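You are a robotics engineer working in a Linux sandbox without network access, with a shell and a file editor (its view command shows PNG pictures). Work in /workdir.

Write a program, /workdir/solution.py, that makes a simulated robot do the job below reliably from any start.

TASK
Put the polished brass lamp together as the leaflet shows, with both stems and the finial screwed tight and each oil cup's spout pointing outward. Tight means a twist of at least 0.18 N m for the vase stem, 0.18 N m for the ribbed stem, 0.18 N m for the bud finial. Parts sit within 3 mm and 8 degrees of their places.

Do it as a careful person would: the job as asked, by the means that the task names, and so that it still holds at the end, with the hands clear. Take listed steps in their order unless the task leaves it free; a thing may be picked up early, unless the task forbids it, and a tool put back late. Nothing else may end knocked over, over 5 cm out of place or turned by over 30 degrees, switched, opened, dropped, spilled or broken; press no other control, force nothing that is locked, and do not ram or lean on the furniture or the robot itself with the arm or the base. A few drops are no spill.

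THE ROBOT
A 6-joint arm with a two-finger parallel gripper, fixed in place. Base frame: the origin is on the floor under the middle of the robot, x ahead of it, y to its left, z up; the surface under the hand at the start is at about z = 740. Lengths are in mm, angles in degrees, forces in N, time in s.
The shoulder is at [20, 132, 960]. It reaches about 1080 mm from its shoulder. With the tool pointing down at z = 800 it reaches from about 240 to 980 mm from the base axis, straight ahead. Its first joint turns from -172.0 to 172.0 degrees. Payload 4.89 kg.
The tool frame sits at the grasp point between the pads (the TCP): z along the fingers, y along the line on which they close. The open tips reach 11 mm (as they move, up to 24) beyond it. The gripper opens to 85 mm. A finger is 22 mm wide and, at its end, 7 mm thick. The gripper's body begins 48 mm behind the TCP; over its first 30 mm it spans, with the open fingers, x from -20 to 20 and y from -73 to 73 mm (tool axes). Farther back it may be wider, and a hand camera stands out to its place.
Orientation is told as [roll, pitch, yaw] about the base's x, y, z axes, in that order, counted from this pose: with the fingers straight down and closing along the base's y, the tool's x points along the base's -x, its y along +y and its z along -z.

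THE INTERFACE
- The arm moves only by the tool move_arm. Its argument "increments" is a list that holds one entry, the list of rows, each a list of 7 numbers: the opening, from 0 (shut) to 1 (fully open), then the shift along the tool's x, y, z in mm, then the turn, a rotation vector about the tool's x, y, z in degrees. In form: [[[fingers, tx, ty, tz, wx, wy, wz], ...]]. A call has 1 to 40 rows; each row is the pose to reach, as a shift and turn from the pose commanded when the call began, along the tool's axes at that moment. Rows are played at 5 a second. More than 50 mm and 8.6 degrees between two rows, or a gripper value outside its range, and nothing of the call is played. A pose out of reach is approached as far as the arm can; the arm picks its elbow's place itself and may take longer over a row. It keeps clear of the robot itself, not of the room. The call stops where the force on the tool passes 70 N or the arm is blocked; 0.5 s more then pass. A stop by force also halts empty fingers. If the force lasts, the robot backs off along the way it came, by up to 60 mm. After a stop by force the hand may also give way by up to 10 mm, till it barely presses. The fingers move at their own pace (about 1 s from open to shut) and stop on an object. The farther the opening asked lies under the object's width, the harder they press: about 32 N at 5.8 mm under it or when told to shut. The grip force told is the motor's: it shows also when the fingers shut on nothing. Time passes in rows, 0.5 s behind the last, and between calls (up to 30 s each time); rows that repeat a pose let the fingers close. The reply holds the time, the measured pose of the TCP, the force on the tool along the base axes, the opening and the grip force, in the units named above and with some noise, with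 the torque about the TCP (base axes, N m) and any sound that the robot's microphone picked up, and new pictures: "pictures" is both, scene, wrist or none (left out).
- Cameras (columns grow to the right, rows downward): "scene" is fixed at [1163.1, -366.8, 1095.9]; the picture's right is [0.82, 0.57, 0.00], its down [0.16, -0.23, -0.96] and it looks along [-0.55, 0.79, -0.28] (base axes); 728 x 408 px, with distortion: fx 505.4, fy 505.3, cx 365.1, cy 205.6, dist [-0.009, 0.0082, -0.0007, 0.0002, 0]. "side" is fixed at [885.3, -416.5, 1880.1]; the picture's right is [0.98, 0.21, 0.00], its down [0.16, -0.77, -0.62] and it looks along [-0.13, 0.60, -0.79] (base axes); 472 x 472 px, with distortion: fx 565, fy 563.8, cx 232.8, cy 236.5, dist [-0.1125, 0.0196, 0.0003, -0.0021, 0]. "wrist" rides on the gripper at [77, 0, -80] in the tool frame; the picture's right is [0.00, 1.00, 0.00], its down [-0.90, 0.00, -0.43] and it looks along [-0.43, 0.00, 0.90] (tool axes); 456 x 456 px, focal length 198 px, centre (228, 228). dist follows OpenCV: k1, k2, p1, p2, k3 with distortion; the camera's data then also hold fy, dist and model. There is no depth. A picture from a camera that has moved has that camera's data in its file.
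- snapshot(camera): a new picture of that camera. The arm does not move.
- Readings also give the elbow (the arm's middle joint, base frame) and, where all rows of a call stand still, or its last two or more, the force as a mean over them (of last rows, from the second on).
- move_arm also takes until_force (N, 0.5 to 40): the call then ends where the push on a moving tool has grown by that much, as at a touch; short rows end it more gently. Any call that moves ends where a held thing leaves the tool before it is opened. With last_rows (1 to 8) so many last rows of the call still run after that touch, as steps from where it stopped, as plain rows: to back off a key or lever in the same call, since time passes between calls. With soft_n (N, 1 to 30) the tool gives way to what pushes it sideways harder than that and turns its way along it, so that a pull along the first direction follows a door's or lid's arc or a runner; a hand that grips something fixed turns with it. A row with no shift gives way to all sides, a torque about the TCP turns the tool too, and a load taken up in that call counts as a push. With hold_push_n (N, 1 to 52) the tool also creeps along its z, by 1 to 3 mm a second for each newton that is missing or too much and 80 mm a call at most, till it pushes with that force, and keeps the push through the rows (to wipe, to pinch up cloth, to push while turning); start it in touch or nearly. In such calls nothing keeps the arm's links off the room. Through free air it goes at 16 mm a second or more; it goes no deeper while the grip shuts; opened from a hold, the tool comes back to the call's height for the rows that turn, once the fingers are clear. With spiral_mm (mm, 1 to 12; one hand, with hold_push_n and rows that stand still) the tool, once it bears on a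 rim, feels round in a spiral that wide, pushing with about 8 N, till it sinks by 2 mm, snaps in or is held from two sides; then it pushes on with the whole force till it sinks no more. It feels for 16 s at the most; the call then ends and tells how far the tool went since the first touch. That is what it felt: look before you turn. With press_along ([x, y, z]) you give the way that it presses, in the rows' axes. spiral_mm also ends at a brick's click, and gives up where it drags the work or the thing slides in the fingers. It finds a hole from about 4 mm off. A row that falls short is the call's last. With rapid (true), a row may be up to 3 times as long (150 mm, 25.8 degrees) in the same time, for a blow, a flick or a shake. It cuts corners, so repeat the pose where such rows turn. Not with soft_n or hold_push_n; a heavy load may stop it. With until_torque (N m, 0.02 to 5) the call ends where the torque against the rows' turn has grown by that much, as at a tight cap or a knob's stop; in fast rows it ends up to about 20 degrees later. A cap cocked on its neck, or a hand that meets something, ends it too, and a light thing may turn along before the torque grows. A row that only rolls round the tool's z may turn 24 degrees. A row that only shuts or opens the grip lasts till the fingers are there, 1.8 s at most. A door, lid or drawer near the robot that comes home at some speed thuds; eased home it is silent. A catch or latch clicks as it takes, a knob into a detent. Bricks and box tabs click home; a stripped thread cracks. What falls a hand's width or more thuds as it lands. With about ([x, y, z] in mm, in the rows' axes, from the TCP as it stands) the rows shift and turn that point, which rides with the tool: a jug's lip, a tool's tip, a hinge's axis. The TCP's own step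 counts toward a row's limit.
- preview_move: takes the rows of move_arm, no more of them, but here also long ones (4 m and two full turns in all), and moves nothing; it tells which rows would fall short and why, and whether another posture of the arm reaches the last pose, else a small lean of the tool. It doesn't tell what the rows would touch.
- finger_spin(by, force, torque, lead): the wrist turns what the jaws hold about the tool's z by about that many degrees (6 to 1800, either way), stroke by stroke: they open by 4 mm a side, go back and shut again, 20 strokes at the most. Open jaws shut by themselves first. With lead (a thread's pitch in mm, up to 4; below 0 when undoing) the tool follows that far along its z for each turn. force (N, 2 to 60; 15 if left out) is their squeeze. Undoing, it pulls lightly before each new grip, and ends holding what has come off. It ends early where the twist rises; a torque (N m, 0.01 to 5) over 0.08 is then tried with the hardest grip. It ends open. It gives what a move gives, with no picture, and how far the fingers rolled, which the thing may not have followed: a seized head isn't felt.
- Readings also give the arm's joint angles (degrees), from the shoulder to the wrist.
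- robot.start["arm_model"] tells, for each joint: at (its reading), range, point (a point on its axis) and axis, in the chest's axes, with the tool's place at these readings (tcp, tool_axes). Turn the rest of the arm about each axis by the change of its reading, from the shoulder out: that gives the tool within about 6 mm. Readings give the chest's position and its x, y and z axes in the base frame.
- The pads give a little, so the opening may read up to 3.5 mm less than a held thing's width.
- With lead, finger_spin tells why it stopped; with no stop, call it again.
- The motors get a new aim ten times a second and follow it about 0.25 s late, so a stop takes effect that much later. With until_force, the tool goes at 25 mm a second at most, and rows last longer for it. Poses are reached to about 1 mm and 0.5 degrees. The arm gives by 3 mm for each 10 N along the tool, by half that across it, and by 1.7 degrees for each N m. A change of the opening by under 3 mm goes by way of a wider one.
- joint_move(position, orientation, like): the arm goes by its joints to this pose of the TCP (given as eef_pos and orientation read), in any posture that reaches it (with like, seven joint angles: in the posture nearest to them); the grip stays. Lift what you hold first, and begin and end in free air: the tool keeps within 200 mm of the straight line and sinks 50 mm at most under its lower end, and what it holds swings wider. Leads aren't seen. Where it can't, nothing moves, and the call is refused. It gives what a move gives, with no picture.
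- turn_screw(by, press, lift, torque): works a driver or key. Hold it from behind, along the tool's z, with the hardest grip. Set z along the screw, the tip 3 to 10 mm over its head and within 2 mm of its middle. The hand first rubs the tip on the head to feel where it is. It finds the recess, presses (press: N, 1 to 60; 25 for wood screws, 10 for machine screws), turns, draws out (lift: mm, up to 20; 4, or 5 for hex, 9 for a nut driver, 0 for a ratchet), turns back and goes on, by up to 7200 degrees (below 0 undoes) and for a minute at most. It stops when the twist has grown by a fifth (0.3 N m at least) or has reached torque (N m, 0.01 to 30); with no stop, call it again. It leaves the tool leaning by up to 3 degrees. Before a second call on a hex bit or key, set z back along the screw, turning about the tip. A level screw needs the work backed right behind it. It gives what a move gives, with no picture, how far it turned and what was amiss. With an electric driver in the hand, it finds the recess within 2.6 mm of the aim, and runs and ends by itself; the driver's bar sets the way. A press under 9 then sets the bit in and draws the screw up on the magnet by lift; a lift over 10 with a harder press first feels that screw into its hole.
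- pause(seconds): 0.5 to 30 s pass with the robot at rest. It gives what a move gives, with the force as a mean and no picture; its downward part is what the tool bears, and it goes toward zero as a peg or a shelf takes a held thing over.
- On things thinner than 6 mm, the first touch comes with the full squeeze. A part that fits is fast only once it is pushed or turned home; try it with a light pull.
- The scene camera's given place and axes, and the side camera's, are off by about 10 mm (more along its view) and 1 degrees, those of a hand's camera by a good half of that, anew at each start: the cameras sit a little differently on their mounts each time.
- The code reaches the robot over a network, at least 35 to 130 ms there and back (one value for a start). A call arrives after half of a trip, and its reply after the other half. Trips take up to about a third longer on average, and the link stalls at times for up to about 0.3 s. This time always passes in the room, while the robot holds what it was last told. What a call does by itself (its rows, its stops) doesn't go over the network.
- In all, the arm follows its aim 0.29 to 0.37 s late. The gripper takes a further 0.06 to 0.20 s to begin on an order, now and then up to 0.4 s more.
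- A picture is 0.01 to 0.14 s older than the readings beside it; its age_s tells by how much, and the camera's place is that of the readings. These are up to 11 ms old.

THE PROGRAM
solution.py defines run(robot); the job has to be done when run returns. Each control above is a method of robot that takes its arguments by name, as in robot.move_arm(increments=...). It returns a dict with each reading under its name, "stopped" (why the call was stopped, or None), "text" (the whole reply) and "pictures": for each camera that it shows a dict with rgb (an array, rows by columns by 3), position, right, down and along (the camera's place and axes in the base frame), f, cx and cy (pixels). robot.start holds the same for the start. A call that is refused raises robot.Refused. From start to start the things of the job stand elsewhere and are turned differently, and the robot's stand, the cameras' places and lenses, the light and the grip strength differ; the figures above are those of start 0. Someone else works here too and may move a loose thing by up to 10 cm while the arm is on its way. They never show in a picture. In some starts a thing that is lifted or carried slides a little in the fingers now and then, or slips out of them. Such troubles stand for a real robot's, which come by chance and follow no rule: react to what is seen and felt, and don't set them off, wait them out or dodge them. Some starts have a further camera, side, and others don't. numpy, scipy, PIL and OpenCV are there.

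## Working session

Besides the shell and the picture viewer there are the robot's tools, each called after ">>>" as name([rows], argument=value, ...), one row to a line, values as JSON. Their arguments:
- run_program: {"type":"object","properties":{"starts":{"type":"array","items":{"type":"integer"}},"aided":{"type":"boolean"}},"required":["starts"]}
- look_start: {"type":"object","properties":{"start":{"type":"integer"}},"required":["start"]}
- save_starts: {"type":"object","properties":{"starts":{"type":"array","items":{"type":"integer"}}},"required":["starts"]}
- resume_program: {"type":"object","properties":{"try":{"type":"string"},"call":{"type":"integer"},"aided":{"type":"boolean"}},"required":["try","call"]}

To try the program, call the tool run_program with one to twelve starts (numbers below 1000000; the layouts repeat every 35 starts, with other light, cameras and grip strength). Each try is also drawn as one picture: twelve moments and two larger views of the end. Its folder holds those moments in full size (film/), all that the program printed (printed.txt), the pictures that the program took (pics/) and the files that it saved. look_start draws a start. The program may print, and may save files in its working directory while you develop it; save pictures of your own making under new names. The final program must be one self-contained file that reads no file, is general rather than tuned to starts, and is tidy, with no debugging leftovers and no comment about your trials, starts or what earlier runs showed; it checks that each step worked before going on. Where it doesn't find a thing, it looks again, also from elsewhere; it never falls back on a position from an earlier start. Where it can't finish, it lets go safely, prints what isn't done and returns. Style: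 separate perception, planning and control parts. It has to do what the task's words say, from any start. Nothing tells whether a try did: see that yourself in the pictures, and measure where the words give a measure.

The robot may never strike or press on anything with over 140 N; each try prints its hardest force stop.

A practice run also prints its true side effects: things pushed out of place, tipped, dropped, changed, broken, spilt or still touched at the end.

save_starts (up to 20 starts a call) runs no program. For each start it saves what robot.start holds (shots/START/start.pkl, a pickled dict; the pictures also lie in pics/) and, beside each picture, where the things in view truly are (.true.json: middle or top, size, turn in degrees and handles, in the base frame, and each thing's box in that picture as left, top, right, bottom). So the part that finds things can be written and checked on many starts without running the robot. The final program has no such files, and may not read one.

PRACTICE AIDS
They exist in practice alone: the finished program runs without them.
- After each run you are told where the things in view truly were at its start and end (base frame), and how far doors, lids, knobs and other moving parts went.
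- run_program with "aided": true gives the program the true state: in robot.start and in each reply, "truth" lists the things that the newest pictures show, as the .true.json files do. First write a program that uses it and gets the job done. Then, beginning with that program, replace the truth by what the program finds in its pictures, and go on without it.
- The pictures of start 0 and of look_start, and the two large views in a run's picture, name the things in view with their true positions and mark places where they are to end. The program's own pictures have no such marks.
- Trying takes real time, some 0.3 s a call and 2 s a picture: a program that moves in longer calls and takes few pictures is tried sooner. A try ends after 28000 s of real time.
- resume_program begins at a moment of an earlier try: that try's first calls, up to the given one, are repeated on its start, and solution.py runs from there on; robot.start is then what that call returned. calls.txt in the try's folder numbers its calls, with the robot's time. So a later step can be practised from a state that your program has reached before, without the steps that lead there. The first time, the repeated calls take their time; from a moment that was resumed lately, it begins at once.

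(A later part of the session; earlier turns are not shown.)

View /workdir/tmp/a.png

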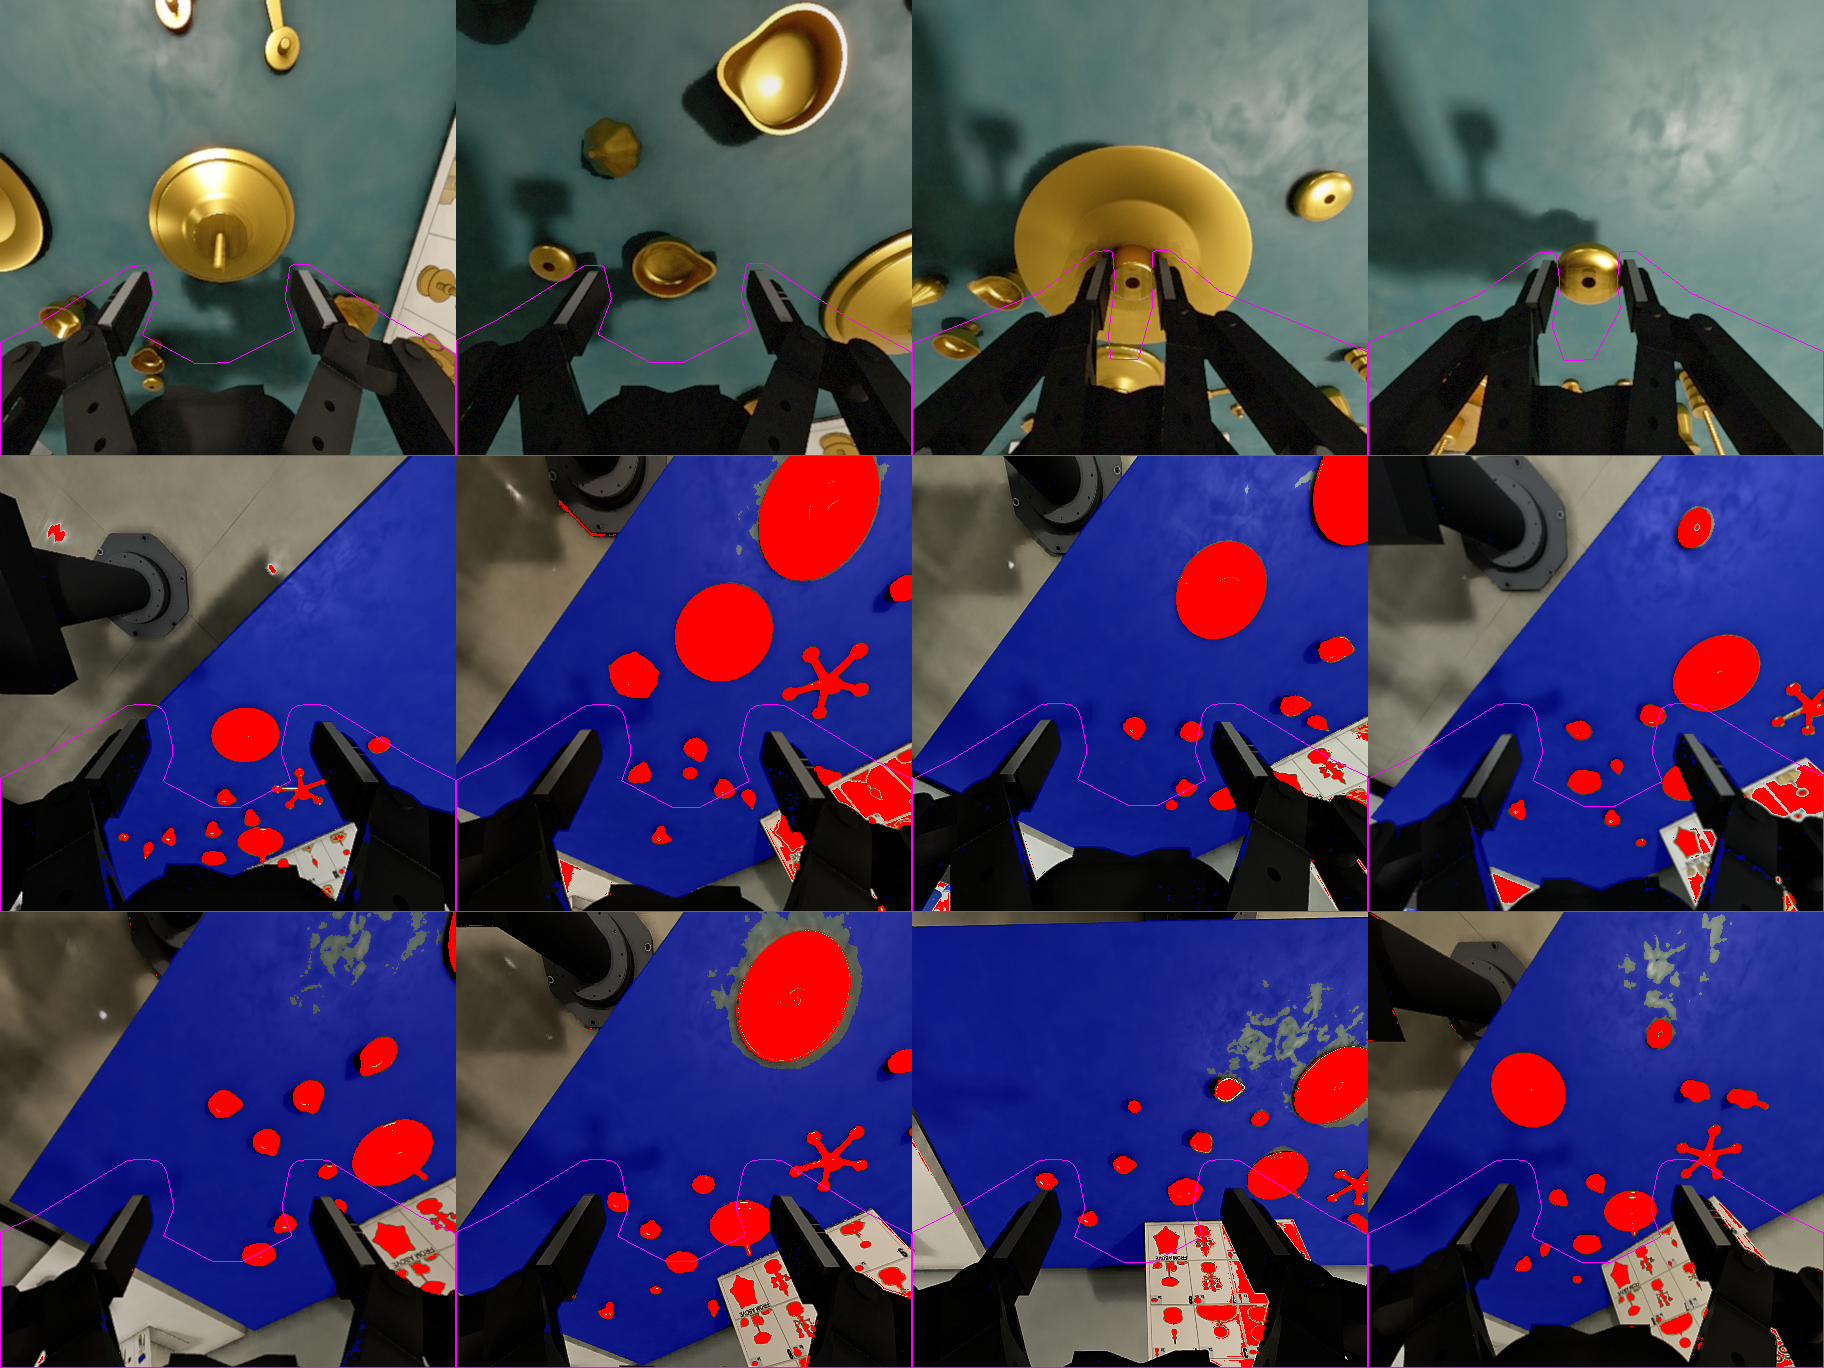

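```bash
cd /workdir && ls && wc -l src/*.py && cat src/00_head.py
```

```text
dev
pics
runs
shots
solution.py
src
start0
tmp
tools
  247 src/00_head.py
  328 src/10_perception.py
  301 src/20_planning.py
  110 src/30_control.py
   78 src/40_job.py
 1064 total
"""Puts the brass lamp together as its leaflet shows.

Order of the leaflet: foot, drip plate, large bead, vase stem, five-armed ring, ribbed stem,
five oil cups, lipped bowl, small bead, bud finial.

The file has five parts: shapes, perception, planning, control, and the job itself.
Lengths are in mm, angles in degrees, forces in N and torques in N m.
"""
import itertools
from dataclasses import dataclass
from typing import NamedTuple

import cv2
import numpy as np
from scipy import ndimage
from scipy.spatial.transform import Rotation

TABLE = 740.0
UP = np.array([0.0, 0.0, 1.0])


class Setback(Exception):
    """A step did not work; the job looks again and repeats it."""


# ======================================================================================
# Shapes
# ======================================================================================

def wrap(angle, period=360.0):
    return (angle + period / 2) % period - period / 2


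def heading(angle):
    angle = np.radians(angle)
    return np.stack([np.cos(angle), np.sin(angle), np.zeros_like(angle)], -1)


def bearing(vector):
    return np.degrees(np.arctan2(vector[..., 1], vector[..., 0]))


def rotation(vector):
    return Rotation.from_rotvec(vector, degrees=True).as_matrix()


def unit(vector):
    return vector / np.linalg.norm(vector, axis=-1, keepdims=True)


def flat_distance(a, b):
    return np.linalg.norm(a[..., :2] - b[..., :2], axis=-1)


class Pose(NamedTuple):
    """A place p and axes R (columns) in the base frame; both may be stacks of many."""
    p: np.ndarray
    R: np.ndarray

    @staticmethod
    def upright(place, yaw=0.0, height=0.0):
        return Pose(np.array([place[0], place[1], TABLE + height]), rotation(UP * yaw))

    @property
    def yaw(self):
        return bearing(self.R[..., 0])

    @property
    def tilt(self):
        return np.degrees(np.arccos(np.clip(self.R[..., 2, 2], -1, 1)))

    def apply(self, points):
        return self.p[..., None, :] + points @ np.swapaxes(self.R, -1, -2)

    def then(self, other):
        return Pose(self.p + (self.R @ other.p[..., None])[..., 0], self.R @ other.R)

    def inverse(self):
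        return Pose(-self.p @ self.R, self.R.T)

    def raised(self, height):
        return Pose(self.p + UP * height, self.R)

    def at(self, index):
        return Pose(self.p[index], self.R[index])


def stacked(poses):
    return Pose(np.array([pose.p for pose in poses]), np.array([pose.R for pose in poses]))


def circle(radius, z, x=0.0):
    count = 96 if radius > 45 else 40 if radius > 5 else 20
    return heading(np.arange(count) * 360.0 / count) * radius + [x, 0.0, z]


def lathe(*profile, x=0.0):
    """The convex pieces of a turned body with this (radius, height) profile."""
    return [np.r_[circle(*low, x), circle(*high, x)] for low, high in zip(profile, profile[1:])]


def rod(bottom, top):
    return lathe((3.35, bottom), (3.35, top - 0.6), (2.8, top))


def spout(rim, height, half_angle, root, tip, tip_radius):
    """A lip drawn out of a bowl's rim along +x; root is (radius, height) of its lowest point."""
    edge = np.r_[heading(np.array([-half_angle, half_angle])) * rim,
                 heading(np.linspace(-55, 55, 9)) * tip_radius + [tip - tip_radius, 0, 0]]
    return [np.r_[edge + UP * height, edge + UP * (height - 1), [[root[0], 0, root[1]]]]]


def five_times(pieces):
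    return [piece @ rotation(UP * 72.0 * k).T for k in range(5) for piece in pieces]


def slab(*sections):
    """A convex piece through level rectangles, each given as (x0, x1, y0, y1, z)."""
    return [np.array([(x, y, z) for x0, x1, y0, y1, z in sections
                      for x in (x0, x1) for y in (y0, y1)], float)]


@dataclass(frozen=True, eq=False)
class Kind:
    """A kind of part. Its frame has the origin in the middle of its underside, z up."""
    name: str
    pieces: list        # convex point sets whose union is the part
    steps: tuple        # (radius, top) of upright cylinders that enclose it
    width: float        # its width between the pads
    tip: float          # the height of the fingertips in a grasp
    waist: float        # the height at which the pads bear on it
    seat: float = 0.0   # the height of its underside in the finished lamp
    entry: float = 0.0  # the height of the rod's or peg's top that it is lowered onto
    period: float = 0.0  # the turn after which it looks the same; 0 for a round part
    screwed: bool = False

    @property
    def radius(self):
        return self.steps[0][0]

    @property
    def height(self):
        return self.steps[-1][1]


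PEG_CIRCLE = 66.0
PITCH = 1.25
THREAD = 5.0

FOOT = Kind("lamp foot",
            lathe((72, 0), (72, 5.3), (65, 8), (63.6, 12), (50, 18), (30, 24), (22, 28), (24, 30),
                  (24, 32)) + rod(32, 79),
            ((72, 12), (62, 20), (44, 26), (24, 32), (4, 79)), width=7, tip=35, waist=45)
PLATE = Kind("drip plate", lathe((40, 0), (75.2, 9.2)) + lathe((15, 0), (15, 21), (14, 22)),
             ((76, 10), (15, 22)), width=29.5, tip=7, waist=15, seat=32, entry=79)
LARGE_BEAD = Kind("large bead",
                  lathe((11, 0), (18.5, 2.5), (21.7, 5.3), (22.1, 7.5), (21.7, 9.7), (18.5, 12.8),
                        (11, 15)),
                  ((22, 15),), width=43, tip=2, waist=7.5, seat=54, entry=79)
VASE = Kind("vase stem",
            lathe((11.5, 0), (17.5, 6), (18, 12), (17.3, 17), (9.7, 36), (9.9, 42.3), (15.7, 46),
                  (16, 50)) + rod(50, 82),
            ((18, 50), (4, 82)), width=36, tip=11.2, waist=12, seat=69, entry=79, screwed=True)
RING = Kind("five-armed ring",
            lathe((13.5, 0), (13.5, 22)) + five_times(
                slab((8, 9, -5.2, 5.2, 0), (8, 9, -5.2, 5.2, 6), (60, 61, -2.6, 2.6, 0),
                     (60, 61, -2.6, 2.6, 6))
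                + lathe((11.2, 0), (11.2, 6), x=PEG_CIRCLE)
                + lathe((3.4, 6), (3.4, 15), x=PEG_CIRCLE)),
            ((78, 15), (14, 22)), width=27, tip=8.5, waist=15, seat=119, entry=151, period=72)
RIBBED = Kind("ribbed stem",
              lathe((11, 0), (15, 5), (12, 9), (15, 15), (12, 19), (15, 25), (12, 30), (15, 35),
                    (12, 40), (15.2, 45)) + rod(45, 90),
              ((15, 45), (4, 90)), width=29, tip=21, waist=33, seat=141, entry=151, screwed=True)
CUP = Kind("oil cup",
           lathe((10, 0), (11, 3), (8.4, 7), (8.3, 11), (15.3, 14), (19.5, 18), (22, 25), (22.3, 28))
           + spout(22.3, 28, 38.5, (14, 14), 31.3, 7.2),
           ((31, 28),), width=44, tip=14, waist=25, seat=125, entry=134, period=360)
BOWL = Kind("lipped bowl",
            lathe((22, 0), (32, 5), (40, 12), (40, 13.3)) + lathe((11, 0), (11, 24))
            + five_times(spout(40, 13.3, 11, (30, 6), 44.8, 2.7)),
            ((45, 14), (11, 24)), width=22, tip=9, waist=17, seat=186, entry=231, period=72)
SMALL_BEAD = Kind("small bead",
                  lathe((8.5, 0), (13.3, 1.8), (15.6, 4.3), (15.9, 6), (15.6, 7.7), (13.3, 10.2),
                        (8.5, 12)),
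                  ((16, 12),), width=31, tip=1.8, waist=6, seat=210, entry=231)
FINIAL = Kind("bud finial",
              lathe((9, 0), (9, 3), (12.8, 9.5), (14.5, 16), (13.5, 21), (8.8, 29), (3.5, 37),
                    (1.2, 43.5)),
              ((15, 28), (9, 44)), width=28, tip=5, waist=16, seat=222, entry=231, screwed=True)

ORDER = (FOOT, PLATE, LARGE_BEAD, VASE, RING, RIBBED, *[CUP] * 5, BOWL, SMALL_BEAD, FINIAL)


@dataclass(eq=False)
class Part:
    kind: Kind
    pose: Pose

    def pieces(self):
        return [self.pose.apply(piece) for piece in self.kind.pieces]

    def middle(self):
        return self.pose.p + self.pose.R[:, 2] * self.kind.waist

    def columns(self):
        """Upright cylinders (x, y, radius, top) that enclose the part and all under it."""
        x, y, z = self.pose.p
        return [(x, y, radius, z + top) for radius, top in self.kind.steps]


class Leaflet(NamedTuple):
    """The leaning board: the middle of its lower edge, with x toward its back."""
    pose: Pose
    HALF_WIDTH, HEIGHT, LEAN = 218.0, 268.0, 30.0

    def corners(self, margin):
        side, back = self.HALF_WIDTH + margin, self.HEIGHT * np.tan(np.radians(self.LEAN))
        return self.pose.apply(np.array([(x, y, z) for y in (-side, side) for x, z in (
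            (-margin / 2, 0), (back + 60, 0), (back, self.HEIGHT + margin))]))

    def distance(self, points):
        back, side, up = np.moveaxis((points - self.pose.p) @ self.pose.R, -1, 0)
        lean = np.radians(self.LEAN)
        return np.maximum.reduce([up * np.sin(lean) - back * np.cos(lean),
                                  np.abs(side) - self.HALF_WIDTH, up - self.HEIGHT])


OPEN = 85.0
LENS = np.array([77.0, 0.0, -80.0])


def tip_reach(opening):
    """How far the fingertips stand out beyond the TCP; they swing on links 57 mm long."""
    return np.sqrt(57.15 ** 2 - (opening / 2 - 4.93) ** 2) - 32.45


def hand_pieces(opening):
    """The convex pieces of the gripper that its camera sees, in the tool frame."""
    gap, tip = opening / 2, tip_reach(opening)
    knuckle = (-14, 14, gap - 1, gap + 26, tip - 38)
    finger = (slab((-11.5, 11.5, gap, gap + 9, tip), knuckle)
              + slab(knuckle, (-20, 20, 5, 76, -48)))
    return (finger + [piece * [1, -1, 1] for piece in finger]
            + slab((-20, 20, -76, 76, -48), (-20, 30, -76, 76, -78)))
```

```bash
cd /workdir && cat src/10_perception.py
```

```text
# ======================================================================================
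# Perception
# ======================================================================================

def disc(radius):
    return cv2.getStructuringElement(cv2.MORPH_ELLIPSE, (2 * radius + 1, 2 * radius + 1))


def grown(mask, radius):
    return cv2.dilate(mask.astype(np.uint8), disc(radius)) > 0


def sample(image, pixels):
    pixels = pixels.astype(np.float32)
    return cv2.remap(image, pixels[..., 0], pixels[..., 1], cv2.INTER_LINEAR,
                     borderMode=cv2.BORDER_REPLICATE)


class View:
    """A picture of the hand camera. mount corrects the camera's stated place and axes."""

    def __init__(self, picture, hand, opening, mount):
        self.hand, self.opening = hand, opening
        left, _, right = np.linalg.svd(np.array([picture[k] for k in ("right", "down", "along")]).T)
        self.stated = Pose(np.array(picture["position"], float), left @ right)
        self.focal = picture["f"]
        self.centre = np.array([picture["cx"], picture["cy"]]) - 0.5
        self.image = picture["rgb"].astype(np.float32)
        self.size = np.array(self.image.shape[1::-1])
        red, green, blue = np.moveaxis(cv2.GaussianBlur(self.image, (0, 0), 0.6), -1, 0)
        self.yellow = (red + green - 2 * blue) / (red + green + 2 * blue + 16)
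        self.brass = np.maximum(np.clip((self.yellow - 0.12) / 0.3, 0, 1),
                                np.clip((red - 190) / 40, 0, 1))
        self.cloth = ((green - red) / (green + red + 20) > 0.06) & (self.yellow < 0.12)
        self.set_mount(mount)

    def set_mount(self, mount):
        self.camera = self.stated.then(Pose(mount[:3], rotation(mount[3:])))
        hand = self.silhouette([self.hand.apply(piece) for piece in hand_pieces(self.opening)])
        self.blind = grown(hand, 3 if mount.any() else 16)

    def depth(self, points):
        return (points - self.camera.p) @ self.camera.R[:, 2]

    def project(self, points):
        local = (points - self.camera.p) @ self.camera.R
        return local[..., :2] / np.maximum(local[..., 2:], 5.0) * self.focal + self.centre

    def on_level(self, pixels, z):
        """Where the rays through these pixels meet the level z (far away if they don't)."""
        rays = np.concatenate([(pixels - self.centre) / self.focal,
                               np.ones_like(pixels[..., :1])], -1) @ self.camera.R.T
        return self.camera.p + rays * (z - self.camera.p[2]) / np.minimum(rays[..., 2:], -1e-2)

    def lookup(self, mask, pixels, border=0):
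        """The mask's values at these pixels, False outside the picture."""
        inside = ((pixels > border) & (pixels < self.size - 1 - border)).all(-1)
        index = np.where(inside[..., None], np.round(pixels), 0).astype(int)
        return inside & mask[index[..., 1], index[..., 0]]

    def scale(self, point):
        """Millimetres per pixel at that point."""
        return max(self.depth(point), 5.0) / self.focal

    def silhouette(self, pieces, zoom=1):
        mask = np.zeros(self.size[::-1] * zoom, np.uint8)
        for piece in pieces:
            hull = cv2.convexHull(np.clip(self.project(piece), -4e3, 4e3).astype(np.float32))
            cv2.fillConvexPoly(mask, np.round(hull * zoom * 16).astype(np.int32), 1, shift=4)
        return mask > 0

    def cover(self, parts, margin):
        """The pixels that these parts take up."""
        return grown(self.silhouette([piece for part in parts if self.depth(part.pose.p) > 20
                                      for piece in part.pieces()]), margin)

    def outline(self, pieces):
        """Points on the rim of the pieces' silhouette, with their outward normals in the picture."""
        points, normals = [], []
        for piece in pieces:
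            pixels = self.project(piece)
            start = cv2.convexHull(pixels.astype(np.float32), returnPoints=False)[:, 0]
            end = np.roll(start, -1)
            side = pixels[end] - pixels[start]
            length = np.hypot(*side.T) + 1e-9
            run = np.r_[0, np.cumsum(length)]
            marks = np.arange(0.75, min(run[-1], 3000), 1.5)
            k = np.searchsorted(run, marks) - 1
            share = ((marks - run[k]) / length[k])[:, None]
            points.append(piece[start[k]] * (1 - share) + piece[end[k]] * share)
            normals.append(np.c_[side[k, 1], -side[k, 0]] / length[k, None])
        points, normals = np.concatenate(points), np.concatenate(normals)
        beyond = np.round((self.project(points) + 0.55 * normals) * 3).astype(int)
        inside = ((beyond >= 0) & (beyond < self.size * 3)).all(1)
        inside[inside] = ~self.silhouette(pieces, 3)[beyond[inside, 1], beyond[inside, 0]]
        return points[inside], normals[inside]

    def edge_offsets(self, pixels, normals, reach):
        """How far along each normal brass ends, in pixels, and whether such an edge was found."""
        steps = np.arange(-reach - 3, reach + 3.01, 0.25)
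        probes = pixels[:, None] + normals[:, None] * steps[:, None]
        rows = np.arange(len(pixels))[:, None]
        total = np.cumsum(sample(self.brass, probes), 1)
        drop = (2 * total[:, 12:-12] - total[:, :-24] - total[:, 24:]) / 12
        coarse = np.argmax(drop - 0.1 * np.abs(steps[12:-12]) / reach, 1)[:, None]
        colours = sample(self.image, probes)
        slope = np.pad(np.linalg.norm(colours[:, 4:] - colours[:, :-4], axis=2), ((0, 0), (2, 2)))
        near = np.arange(-7, 6)
        peak = np.argmax(slope[rows, coarse + 12 + near] * np.exp(-((near + 1) / 6.8) ** 2), 1)
        around = coarse + 12 + near[peak][:, None] + np.arange(-4, 5)
        weight = slope[rows, around]
        weight = np.maximum(weight - 0.5 * weight.max(1, keepdims=True), 0) + 1e-9
        return (weight * steps[around]).sum(1) / weight.sum(1), drop[rows, coarse][:, 0] > 0.45


def edge_terms(view, pieces, hidden, pivot, reach):
    """Offsets between the model's outline and the picture's edges, and their gradients.

    The gradients are for a shift (mm) and a turn (degrees) of the model about the pivot,
    and for the same of the camera on its mount. Also gives the count of points tried.
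    """
    points, normals = view.outline(pieces)
    pixels = view.project(points)
    clear = view.lookup(~hidden, pixels, 4) & view.lookup(~hidden, pixels + 3 * normals)
    if not clear.any():
        return np.zeros(0), np.zeros((0, 12)), 0
    points, normals, pixels = points[clear], normals[clear], pixels[clear]
    offsets, found = view.edge_offsets(pixels, normals, reach)
    local = (points - view.camera.p) @ view.camera.R
    slope = np.c_[normals, -(normals * local[:, :2]).sum(1) / local[:, 2]] * view.focal / local[:, 2:]
    shift = slope @ view.camera.R.T
    gradient = np.c_[shift, np.radians(np.cross(points - pivot, shift)),
                     -slope, -np.radians(np.cross(local, slope))]
    return offsets[found], gradient[found], len(points)


class Fit(NamedTuple):
    pose: Pose
    support: float   # the share of the visible outline that lies on an edge
    count: int       # the points of the outline that were visible
    mount: np.ndarray


def fit_outline(part, views, others=(), reaches=(10, 5, 3, 2, 2), freedom=None, mount=None):
    """Moves the part's model until its outline lies on the edges in the views.

    freedom holds, as columns, the expected spread of shift and turn; by default the part
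    slides and turns on its level. With a mount given, that is fitted too.
    """
    if freedom is None:
        freedom = np.diag([30, 30, 0, 0, 0, 40 if part.kind.period else 0])
    basis = np.zeros((12, freedom.shape[1] + 6))
    basis[:6, :-6] = freedom
    if mount is not None:
        basis[6:, -6:] = np.diag([6, 6, 6, 0.7, 0.7, 0.7])
    hidden = [view.blind | view.cover(others, 2) for view in views]
    pose, moved = part.pose, np.zeros(basis.shape[1])
    for reach in (*reaches, None):
        model = Part(part.kind, pose)
        terms = [edge_terms(view, model.pieces(), mask, model.middle(), reach or 2)
                 for view, mask in zip(views, hidden)]
        offsets = np.concatenate([term[0] for term in terms])
        count = sum(term[2] for term in terms)
        if reach is None:
            return Fit(pose, np.sum(np.abs(offsets) < 1.0) / max(count, 1), count, mount)
        gradient = np.concatenate([term[1] for term in terms]) @ basis
        weighted = gradient / (1 + (offsets[:, None] / max(0.5, reach / 2.5)) ** 2)
        step = np.linalg.solve(weighted.T @ gradient + np.eye(len(moved)),
                               weighted.T @ offsets - moved)
        moved += step
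        change = basis @ step
        turn = rotation(change[3:6])
        pose = Pose(model.middle() + change[:3] + turn @ (pose.p - model.middle()), turn @ pose.R)
        if mount is not None:
            mount = mount + change[6:]
            for view in views:
                view.set_mount(mount)


class TableMap:
    """Where the green table top is, and where the leaflet stands on it."""
    CELL, SPAN = 5.0, 1400.0

    def __init__(self):
        axis = np.arange(-self.SPAN, self.SPAN + 1, self.CELL)
        self.cells = np.stack([*np.meshgrid(axis, axis), np.full((len(axis),) * 2, TABLE)], -1)
        self.cloth = np.zeros(self.cells.shape[:2], bool)
        self.inset = np.zeros(self.cells.shape[:2], np.float32)
        self.leaflet = None

    def add(self, view):
        near = (view.depth(self.cells) > 50) & (flat_distance(self.cells, view.camera.p) < 900)
        cloth = cv2.morphologyEx((view.cloth & ~view.blind).astype(np.uint8), cv2.MORPH_OPEN, disc(2))
        self.cloth |= near & view.lookup(cloth > 0, view.project(self.cells))

    def top(self):
        """The largest stretch of cloth."""
        labels, _ = ndimage.label(self.cloth)
        return self.cloth & (labels == np.argmax(np.bincount(labels[self.cloth], minlength=2)))

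    def finish(self):
        top = self.top()
        if top.sum() * self.CELL ** 2 < 1e5:
            raise Setback("the table was not seen")
        area = np.zeros(top.shape, np.uint8)
        cv2.fillConvexPoly(area, cv2.convexHull(cv2.findNonZero(top.astype(np.uint8))), 1)
        self.inset = cv2.distanceTransform(area, cv2.DIST_L2, 5) * self.CELL
        self.leaflet = self.find_leaflet(top.astype(np.float32))

    def find_leaflet(self, top):
        """The leaflet's lower edge is a straight notch of its width in the cloth."""
        half, middle = int(Leaflet.HALF_WIDTH / self.CELL), (len(top) - 1) / 2
        notch = np.zeros((2 * half + 21, 17), np.float32)
        notch[10:-10, 4:8] = 1 / notch[10:-10, 4:8].size
        notch[10:-10, 9:] = -2 / notch[10:-10, 9:].size
        notch[:8, 9:14] = notch[-8:, 9:14] = 0.5 / 40
        best, outward = (0.0, None), bearing(self.cells[top > 0].mean(0))
        for yaw in outward + np.arange(-70, 70.1, 1.5):
            turned = cv2.warpAffine(top, cv2.getRotationMatrix2D((middle, middle), yaw, 1), top.shape)
            _, score, _, (column, row) = cv2.minMaxLoc(cv2.filter2D(turned, -1, notch))
            if score > best[0]:
                best = score, Pose.upright(rotation(UP * yaw) @ self.cells[row, column], yaw)
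        if best[0] < 1.25:
            raise Setback("the leaflet was not found")
        return Leaflet(best[1])

    def edge_distance(self, points):
        """How far inside the table's edge these points are."""
        index = np.clip(np.round((points[..., :2] + self.SPAN) / self.CELL), 0, len(self.inset) - 1)
        return self.inset[index[..., 1].astype(int), index[..., 0].astype(int)]

    def backdrop(self, view):
        """The pixels whose rays end on the open table."""
        pixels = np.stack(np.meshgrid(*map(np.arange, view.size)), -1).astype(float)
        ground = view.on_level(pixels, TABLE)
        return ((self.edge_distance(ground) > 10) & (flat_distance(ground, view.camera.p) < 700)
                & ~view.silhouette([self.leaflet.corners(10)]))


class Blob(NamedTuple):
    view: View
    mask: np.ndarray
    place: np.ndarray
    area: float
    whole: bool


def find_blobs(view, table, known, margin=5):
    """Patches of brass on the table that the known parts do not explain."""
    usable = table.backdrop(view) & ~view.blind & ~view.cover(known, margin)
    edge = ~ndimage.binary_erosion(usable, iterations=2)
    labels, count = ndimage.label((view.brass > 0.5) & usable, np.ones((3, 3)))
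    blobs = []
    for label in np.flatnonzero(np.bincount(labels.ravel())[1:] >= 25) + 1:
        mask = ndimage.binary_fill_holes(labels == label)
        place = view.on_level(np.argwhere(mask).mean(0)[::-1], TABLE + 14)
        area = mask.sum() * view.scale(place) ** 2
        if area > 250 and np.percentile(view.yellow[mask], 90) > 0.36:
            blobs.append(Blob(view, mask, place, area, (mask & edge).sum() < 0.03 * mask.sum()))
    return blobs


def overlap(first, second):
    return (first & second).sum() / max((first | second).sum(), 1)


def centred_on(part, blob):
    """The part slid over the table until its silhouette has the blob's centroid."""
    view, aim = blob.view, np.argwhere(blob.mask).mean(0)[::-1]
    shape = view.silhouette(part.pieces())
    if not shape.any():
        return part
    ends = view.on_level(np.array([aim, np.argwhere(shape).mean(0)[::-1]]), part.middle()[2])
    return Part(part.kind, Pose(part.pose.p + ends[0] - ends[1], part.pose.R))


def match_blob(kind, blob):
    """The pose in which a part of this kind best fills the blob, or None if it can't."""
    def filling(part):
        return overlap(blob.view.silhouette(part.pieces()), blob.mask)

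    part = centred_on(Part(kind, Pose.upright(blob.place)), blob)
    if not 0.55 < blob.view.silhouette(part.pieces()).sum() / blob.mask.sum() < 1.8:
        return None
    if kind.period:
        part = max((Part(kind, Pose.upright(part.pose.p, yaw))
                    for yaw in np.linspace(0, kind.period, 12, endpoint=False)), key=filling)
    part = centred_on(part, blob)
    return part if filling(part) > 0.45 else None


def agreement(part, views, others=()):
    """How well the part's silhouette matches the brass around it, over all views that show it."""
    scores, weights = [], []
    for view in views:
        if view.depth(part.middle()) < 40 or not view.lookup(~view.blind, view.project(part.middle()), 5):
            continue
        scale = view.scale(part.middle())
        shape = view.silhouette(part.pieces())
        window = grown(shape, int(np.clip(8 / scale, 3, 14))) & ~view.blind & ~view.cover(others, 1)
        if (shape & window).sum() > 0.4 * shape.sum():
            scores.append(overlap(shape & window, (view.brass > 0.5) & window))
            weights.append(1 / scale)
    return np.average(scores, weights=weights) if scores else 0.0


def identify(views, blobs, wanted, known):
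    """Explains the blobs by parts of the wanted kinds, the best match first."""
    guesses = []
    for blob in sorted(blobs, key=lambda blob: blob.view.scale(blob.place)):
        for kind in dict.fromkeys(wanted):
            if any(part.kind is kind and score > 0.75 and flat_distance(part.pose.p, blob.place) < 15
                   for score, part in guesses):
                continue
            part = match_blob(kind, blob)
            if part is not None:
                part.pose = fit_outline(part, [blob.view], known, reaches=(4, 2)).pose
                guesses.append((agreement(part, views, known), part))
    parts, wanted = [], list(wanted)
    for score, part in sorted(guesses, key=lambda guess: -guess[0]):
        apart = all(flat_distance(part.pose.p, other.pose.p) > 0.7 * (part.kind.radius + other.kind.radius)
                    for other in parts)
        if score > 0.6 and apart and part.kind in wanted:
            wanted.remove(part.kind)
            parts.append(part)
    return parts
```

```bash
cd /workdir && cat src/20_planning.py
```

```text
# ======================================================================================
# Planning
# ======================================================================================

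SHOULDER = np.array([60.0, 0.0, 960.0])
UPPER_ARM, FOREARM, SIDE_STEP, WRIST, TOOL = 425.0, 392.0, 134.0, 100.0, 242.0
ROLL_LIMIT = 168.0
LEAST_BEND = 14.0       # of the elbow, to keep off the stretched arm
LAMP_REACH = 832.0      # the farthest that the lamp may stand from the first joint
JAW_ROOM = 13.0         # how much wider than a part the fingers open
HOVER = 14.0            # the gap kept over what is approached


def arm_axes(place, axis):
    """The wrist point from the shoulder, the arm plane's normal, and the fifth joint's axis."""
    wrist = place - TOOL * axis - SHOULDER
    span = np.maximum(np.linalg.norm(wrist[..., :2], axis=-1), SIDE_STEP)
    normal = heading(bearing(wrist) - np.degrees(np.arcsin(SIDE_STEP / span)) + 90)
    return wrist, normal, unit(np.cross(axis, normal))


def tool_pose(place, axis, roll):
    """The pose with the fingers along axis and the last joint at roll."""
    inward = -arm_axes(place, axis)[2]
    roll = np.radians(roll)[..., None]
    x = inward * np.cos(roll) + np.cross(axis, inward) * np.sin(roll)
    return Pose(place, np.stack([x, np.cross(axis, x), np.broadcast_to(axis, x.shape)], -1))


def roll_of(pose):
    x, axis = pose.R[..., 0], pose.R[..., 2]
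    inward = -arm_axes(pose.p, axis)[2]
    return np.degrees(np.arctan2((x * np.cross(axis, inward)).sum(-1), (x * inward).sum(-1)))


def arm_links(pose):
    """Centres of balls that enclose the arm's links, and the bend of its elbow."""
    wrist, normal, outward = arm_axes(pose.p, pose.R[..., 2])
    knee = wrist - WRIST * outward
    end = knee - SIDE_STEP * normal
    span = np.linalg.norm(end, axis=-1, keepdims=True)
    cosine = (span ** 2 - UPPER_ARM ** 2 - FOREARM ** 2) / (2 * UPPER_ARM * FOREARM)
    along = np.minimum((span ** 2 + UPPER_ARM ** 2 - FOREARM ** 2) / (2 * span), UPPER_ARM)
    elbow = (end * along + np.cross(end, normal) * np.sqrt(UPPER_ARM ** 2 - along ** 2)) / span
    balls = [wrist, (wrist + knee) / 2, knee, (knee + end) / 2]
    balls += [end + (elbow - end) * share for share in np.linspace(0, 1, 8)]
    balls += [elbow * share + SIDE_STEP * normal for share in np.linspace(0.5, 1, 5)]
    return np.stack(balls, -2) + SHOULDER, np.degrees(np.arccos(np.clip(cosine[..., 0], -1, 1)))


def reachable(pose, slack=0.0):
    bend = arm_links(pose)[1]
    return (bend > LEAST_BEND - slack) & (bend < 155) & (np.abs(roll_of(pose)) < ROLL_LIMIT + slack)


def hand_balls(opening):
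    """Balls (x, y, z, radius) in the tool frame: those of the fingertips, and the others."""
    gap, tip = opening / 2, tip_reach(opening)
    pads = [(x, side * (gap + 4), tip - back, 4.5)
            for side in (-1, 1) for x in (-7.5, 0, 7.5) for back in (4, 12, 20)]
    body = [(x, side * (gap + out), tip - back, radius) for side in (-1, 1) for x in (-5, 5)
            for out, back, radius in ((7, 30, 9), (14, 46, 14))]
    body += [(0, y, -68, 23) for y in (-54, -27, 0, 27, 54)]
    body += [(0, y, -100, 36) for y in (-28, 28)] + [(0, 0, z, 45) for z in (-140, -190)]
    body += [(84, 0, -94, 25), (50, 0, -115, 22)]
    return np.array(pads, float), np.array(body, float)


class Room:
    """The obstacles for one move: parts as upright cylinders, the leaflet and the table."""

    def __init__(self, parts, leaflet):
        self.columns = np.array([column for part in parts for column in part.columns()]
                                + [(1e4, 1e4, 0, 0)], float)
        self.leaflet = leaflet

    def distance(self, points):
        beside = flat_distance(points[..., None, :], self.columns) - self.columns[:, 2]
        above = points[..., None, 2] - self.columns[:, 3]
        gap = np.hypot(np.maximum(beside, 0), np.maximum(above, 0)).min(-1)
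        return gap if self.leaflet is None else np.minimum(gap, self.leaflet.distance(points))

    def clearance(self, pose, opening, load=None):
        """The least gap between the room and the robot with its load, for each pose."""
        pads, body = hand_balls(opening)
        links = arm_links(pose)[0]
        centres = np.concatenate([pose.apply(body[:, :3]), links], -2)
        radii = np.r_[body[:, 3], np.full(links.shape[-2], 54.0)]
        gap = np.minimum((np.minimum(self.distance(centres), centres[..., 2] - TABLE + 6) - radii).min(-1),
                         (self.distance(pose.apply(pads[:, :3])) - pads[:, 3]).min(-1))
        if load is not None:
            base, radius = pose.then(load.pose).p, load.kind.radius
            beside = flat_distance(base[..., None, :], self.columns) - self.columns[:, 2] - radius
            gap = np.minimum(gap, np.maximum(beside, base[..., None, 2] - self.columns[:, 3]).min(-1))
            gap = np.minimum(gap, self.leaflet.distance(base + UP * 10) - 0.87 * radius)
        return gap


def between(start, goal, step, turn_step):
    """Poses on the straight way to goal; the last joint turns the way that stays in its range."""
    first, last = roll_of(start), roll_of(goal)
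    lean = np.degrees(np.linalg.norm(goal.R[:, 2] - start.R[:, 2]))
    swing = abs(wrap(bearing(goal.p - SHOULDER) - bearing(start.p - SHOULDER)))
    count = int(max(np.linalg.norm(goal.p - start.p) / step,
                    np.hypot(abs(last - first) + 1.5 * swing, lean) / turn_step)) + 1
    share = np.arange(1, count + 1)[:, None] / count
    return tool_pose(start.p + (goal.p - start.p) * share,
                     unit(start.R[:, 2] + (goal.R[:, 2] - start.R[:, 2]) * share),
                     first + (last - first) * share[:, 0])


def pulled_in(pose, height, span):
    """The pose at this height, and at most this far from the first joint."""
    offset = (pose.p - SHOULDER) * [1, 1, 0]
    place = SHOULDER + offset * min(1.0, span / np.linalg.norm(offset))
    return tool_pose(np.array([place[0], place[1], height]), pose.R[:, 2], roll_of(pose))


def plan_route(room, start, goal, opening, load=None):
    """Waypoints of a free way to goal: up, across and down, no higher than needed."""
    ends = room.clearance(stacked([start, goal]), opening, load)
    lowest = max(start.p[2], goal.p[2])
    options = sorted(itertools.product((0, 20, 45, 75, 110, 150, 200, 260, 330), (2000, 820, 700, 560)),
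                     key=lambda option: option[0] + 0.5 * max(1000 - option[1], 0))
    for margin in (12.0, 5.0):
        for extra, span in options:
            height = lowest + extra
            way = [start, start.raised(min(height - start.p[2], 35 if span < 2000 else 1e3)),
                   pulled_in(start, height, span), pulled_in(goal, height, span),
                   goal.raised(min(height - goal.p[2], 35 if span < 2000 else 1e3)), goal]
            way = [start] + [b for a, b in zip(way, way[1:])
                             if np.abs(a.p - b.p).max() > 0.01 or np.abs(a.R - b.R).max() > 1e-4]
            legs = [between(a, b, 8.0, 4.0) for a, b in zip(way, way[1:])] or [stacked([goal])]
            path = Pose(*map(np.concatenate, zip(*legs)))
            if not reachable(path, 6.0).all():
                continue
            needed = np.minimum.reduce([ends[0] - 1.5 + 0.15 * np.linalg.norm(path.p - start.p, axis=1),
                                        ends[1] - 1.5 + 0.15 * np.linalg.norm(path.p - goal.p, axis=1)])
            if (room.clearance(path, opening, load) >= np.minimum(needed, margin)).all():
                return way[1:] or [goal]
    raise Setback("no free way for the hand")


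def plan_view(room, hand, lens, target, radius, distance, slant=0.0, roll=None, side=None):
    """A pose from which the hand camera sees the disc about target, unhidden by the fingers.

    lens is a view taken with the hand open. distance and slant (from the vertical) are wishes,
    as are the last joint's roll and the bearing, seen from the target, of the camera's side.
    """
    outward = bearing(target - SHOULDER)
    mounted = lens.hand.inverse().then(lens.camera)
    wanted_roll = roll_of(hand) if roll is None else roll
    wanted_side = outward + 180 if side is None else side
    stretch, lean, around, tilt, rolls = np.array(list(itertools.product(
        (1, 1.25, 1.55, 1.9), slant + np.array([0, 10, 22, 36]), wanted_side + np.arange(0, 360, 45),
        (0, 22, 45), np.r_[np.clip(wanted_roll, -160, 160), np.arange(-160, 161, 40)]))).T
    cost = (45 * (stretch - 1) + 1.2 * (lean - slant) + 0.25 * tilt
            + (0.04 if roll is None else 0.4) * np.abs(rolls - wanted_roll)
            + (0.01 if side is None else 0.3) * np.abs(wrap(around - wanted_side)))
    eye = target + (distance * stretch)[:, None] * (
        heading(around) * np.sin(np.radians(lean))[:, None] + UP * np.cos(np.radians(lean))[:, None])
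    axis = heading(outward) * np.sin(np.radians(tilt))[:, None] - UP * np.cos(np.radians(tilt))[:, None]
    poses = tool_pose(eye, axis, rolls)
    poses = tool_pose(eye - poses.R @ mounted.p, axis, rolls)
    cameras = poses.then(mounted)
    rim = target + heading(np.arange(0, 360, 30)) * (radius + 6)
    local = (rim - cameras.p[:, None]) @ cameras.R
    pixels = local[..., :2] / np.maximum(local[..., 2:], 1) * lens.focal + lens.centre
    tips = poses.p[:, 2] + poses.R[:, 2, 2] * tip_reach(OPEN)
    usable = lens.lookup(~lens.blind, pixels, 8).all(1) & reachable(poses) & (tips > TABLE + 25)
    order = np.flatnonzero(usable)[np.argsort(cost[usable], kind="stable")]
    for batch in np.array_split(order, len(order) // 100 + 1):
        free = batch[room.clearance(poses.at(batch), OPEN) > 14] if len(batch) else batch
        if len(free):
            return poses.at(free[0])
    raise Setback("no free pose to look from")


class Grasp(NamedTuple):
    pose: Pose
    lift: float     # from the grasp up to where the fingers are over the part
    gap: float


def grasp_pose(part, tilt, direction):
    """The hand on an upright part. The tool's x points along direction, level if tilt is 0.

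    With a tilt the fingers lean that way, so the camera is on the upper side. The pads' lowest
    corner is at the kind's tip height, and the part's waist meets the middle of the pads.
    """
    kind, level = part.kind, heading(direction)
    sine, cosine = np.sin(np.radians(tilt)), np.cos(np.radians(tilt))
    axis, x = level * sine - UP * cosine, level * cosine + UP * sine
    tip = min(kind.tip, kind.waist - 9) if tilt and kind.waist > 10 else kind.tip
    rise = kind.waist - tip
    behind = -rise * sine / cosine
    ahead = min(rise * cosine / max(sine, 1e-6), 22 / cosine + behind)
    corner = part.pose.p + UP * tip - level * (behind + ahead) / 2
    place = corner + 11 * x - axis * tip_reach(kind.width)
    return Pose(place, np.stack([x, np.cross(axis, x), axis], -1))


def rate_grasps(room, part, poses):
    """The gap that each grasp keeps on its way down; negative where it can't be made."""
    lift = part.kind.height - part.kind.tip + HOVER
    gap = np.minimum.reduce([room.clearance(poses.raised(lift * share), part.kind.width + JAW_ROOM)
                             for share in (0, 0.33, 0.67, 1)])
    return np.where(reachable(poses) & reachable(poses.raised(lift + 25), 3), gap, -1.0), lift


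def plan_upright_grasp(room, part, hand):
    """A grasp from straight above, as needed to put the part on the lamp; or None."""
    if part.kind is CUP:
        turns = np.arange(-24.0, 24.1, 4.0)
        poses = grasp_pose(part, 0, part.pose.yaw + turns)
        cost = 0.3 * np.abs(turns)
    else:
        poses = grasp_pose(part, 0, np.arange(0.0, 360.0, 10.0))
        cost = 0.01 * np.abs(roll_of(poses) - roll_of(hand)) + 0.02 * np.abs(roll_of(poses))
    gap, lift = rate_grasps(room, part, poses)
    best = np.argmax(np.where(gap > 4, np.minimum(gap, 16) - cost, -1e3))
    return Grasp(poses.at(best), lift, gap[best]) if gap[best] > 4 else None


def plan_any_grasp(room, part):
    """A grasp good enough to set the part down elsewhere, leaning where it must; or None."""
    directions = np.arange(0.0, 360.0, 3.0)
    best = None
    for tilt in (0, 20, 28, 34, 39, 44, 49, 54):
        if part.kind.height > 50 and 0 < tilt < 34:
            continue
        poses = grasp_pose(part, tilt, directions)
        gap, lift = rate_grasps(room, part, poses)
        score = np.minimum(gap, 12) - 0.12 * tilt + 0.1 * np.minimum(arm_links(poses)[1], 30)
        if part.kind is CUP:
            score -= 0.5 * np.maximum(np.abs(wrap(directions - part.pose.yaw, 180)) - 35, 0)
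        score = np.where(gap > 3, score, -1e3)
        k = np.argmax(score)
        if gap[k] > 3 and (best is None or score[k] > best[0]):
            best = score[k], Grasp(poses.at(k), lift, gap[k])


def lamp_before(kind, site):
    """Stand-ins for the lamp as it will be when a part of this kind is fetched."""
    stage = ORDER.index(kind) + (4 if kind is CUP else 0)
    parts = [Part(other, Pose.upright(site, 0, other.seat)) for other in ORDER[:stage] if other is not CUP]
    if CUP in ORDER[:stage]:
        parts += [Part(CUP, Pose.upright(site + heading(angle) * PEG_CIRCLE, 0, CUP.seat))
                  for angle in np.arange(0.0, 360.0, 20.0)]
    return parts


def lamp_site(foot):
    """Where the lamp is built: where its foot stands, or nearer if its top would be out of reach."""
    offset = (foot.pose.p - SHOULDER) * [1, 1, 0]
    span = np.linalg.norm(offset)
    return foot.pose.p - offset * (span - LAMP_REACH + 3) / span if span > LAMP_REACH + 3 else foot.pose.p


def is_handy(part, others, site, leaflet, hand):
    """Whether the part can be taken from straight above when its turn comes."""
    later = [other for other in others if ORDER.index(other.kind) >= ORDER.index(part.kind)]
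    return (flat_distance(part.pose.p, site) > FOOT.radius + part.kind.radius + 12
            and plan_upright_grasp(Room(later + lamp_before(part.kind, site), leaflet), part, hand) is not None)


def plan_parking(table, load, hand, others, site):
    """The pose of the hand that sets its load down at the nearest free and handy spot."""
    kind, held = load.kind, hand.then(load.pose)
    spots = table.cells[::4, ::4].reshape(-1, 3)
    span = flat_distance(spots, SHOULDER)
    spots = spots[(span > 400) & (span < 850) & (table.edge_distance(spots) > kind.radius + 50)
                  & (table.leaflet.distance(spots) > kind.radius + 60)
                  & (flat_distance(spots, site) > kind.radius + 170)]
    room = Room(others, table.leaflet)
    gaps = room.distance(spots + UP) - kind.radius
    spots = spots[np.argsort(flat_distance(spots, held.p) + 4 * np.maximum(55 - gaps, 0)
                             + 1e4 * (gaps < 25))]
    loose = [other for other in others if other.pose.p[2] < TABLE + 1 and other.kind is not FOOT]
    for spot in spots[:400]:
        swing = bearing(spot - SHOULDER) - bearing(held.p - SHOULDER)
        for turn in (0, -20, 20, -50, 50, -90, 90):
            part = Part(kind, Pose.upright(spot, held.yaw + swing + turn))
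            pose = part.pose.then(load.pose.inverse())
            if rate_grasps(room, part, pose)[0] > 10 and is_handy(part, loose, site, table.leaflet, pose):
                return pose
    raise Setback(f"no free spot for the {kind.name}")


def plan_seating(room, load, hand, targets):
    """Of the target poses for the load, the one that suits the arm best, and the hand's pose there."""
    poses = stacked([target.then(load.pose.inverse()) for target in targets])
    over = poses.raised(load.kind.entry - load.kind.seat + HOVER)
    gap = np.where(reachable(poses) & reachable(over, 3), room.clearance(over, load.kind.width + JAW_ROOM), -1)
    best = np.argmax(np.minimum(gap, 8) - 0.005 * np.abs(roll_of(poses) - roll_of(hand)) - 1e3 * (gap < 0))
    if gap[best] < 0:
        raise Setback(f"the place of the {load.kind.name} is out of reach")
    return targets[best], poses.at(best)
```

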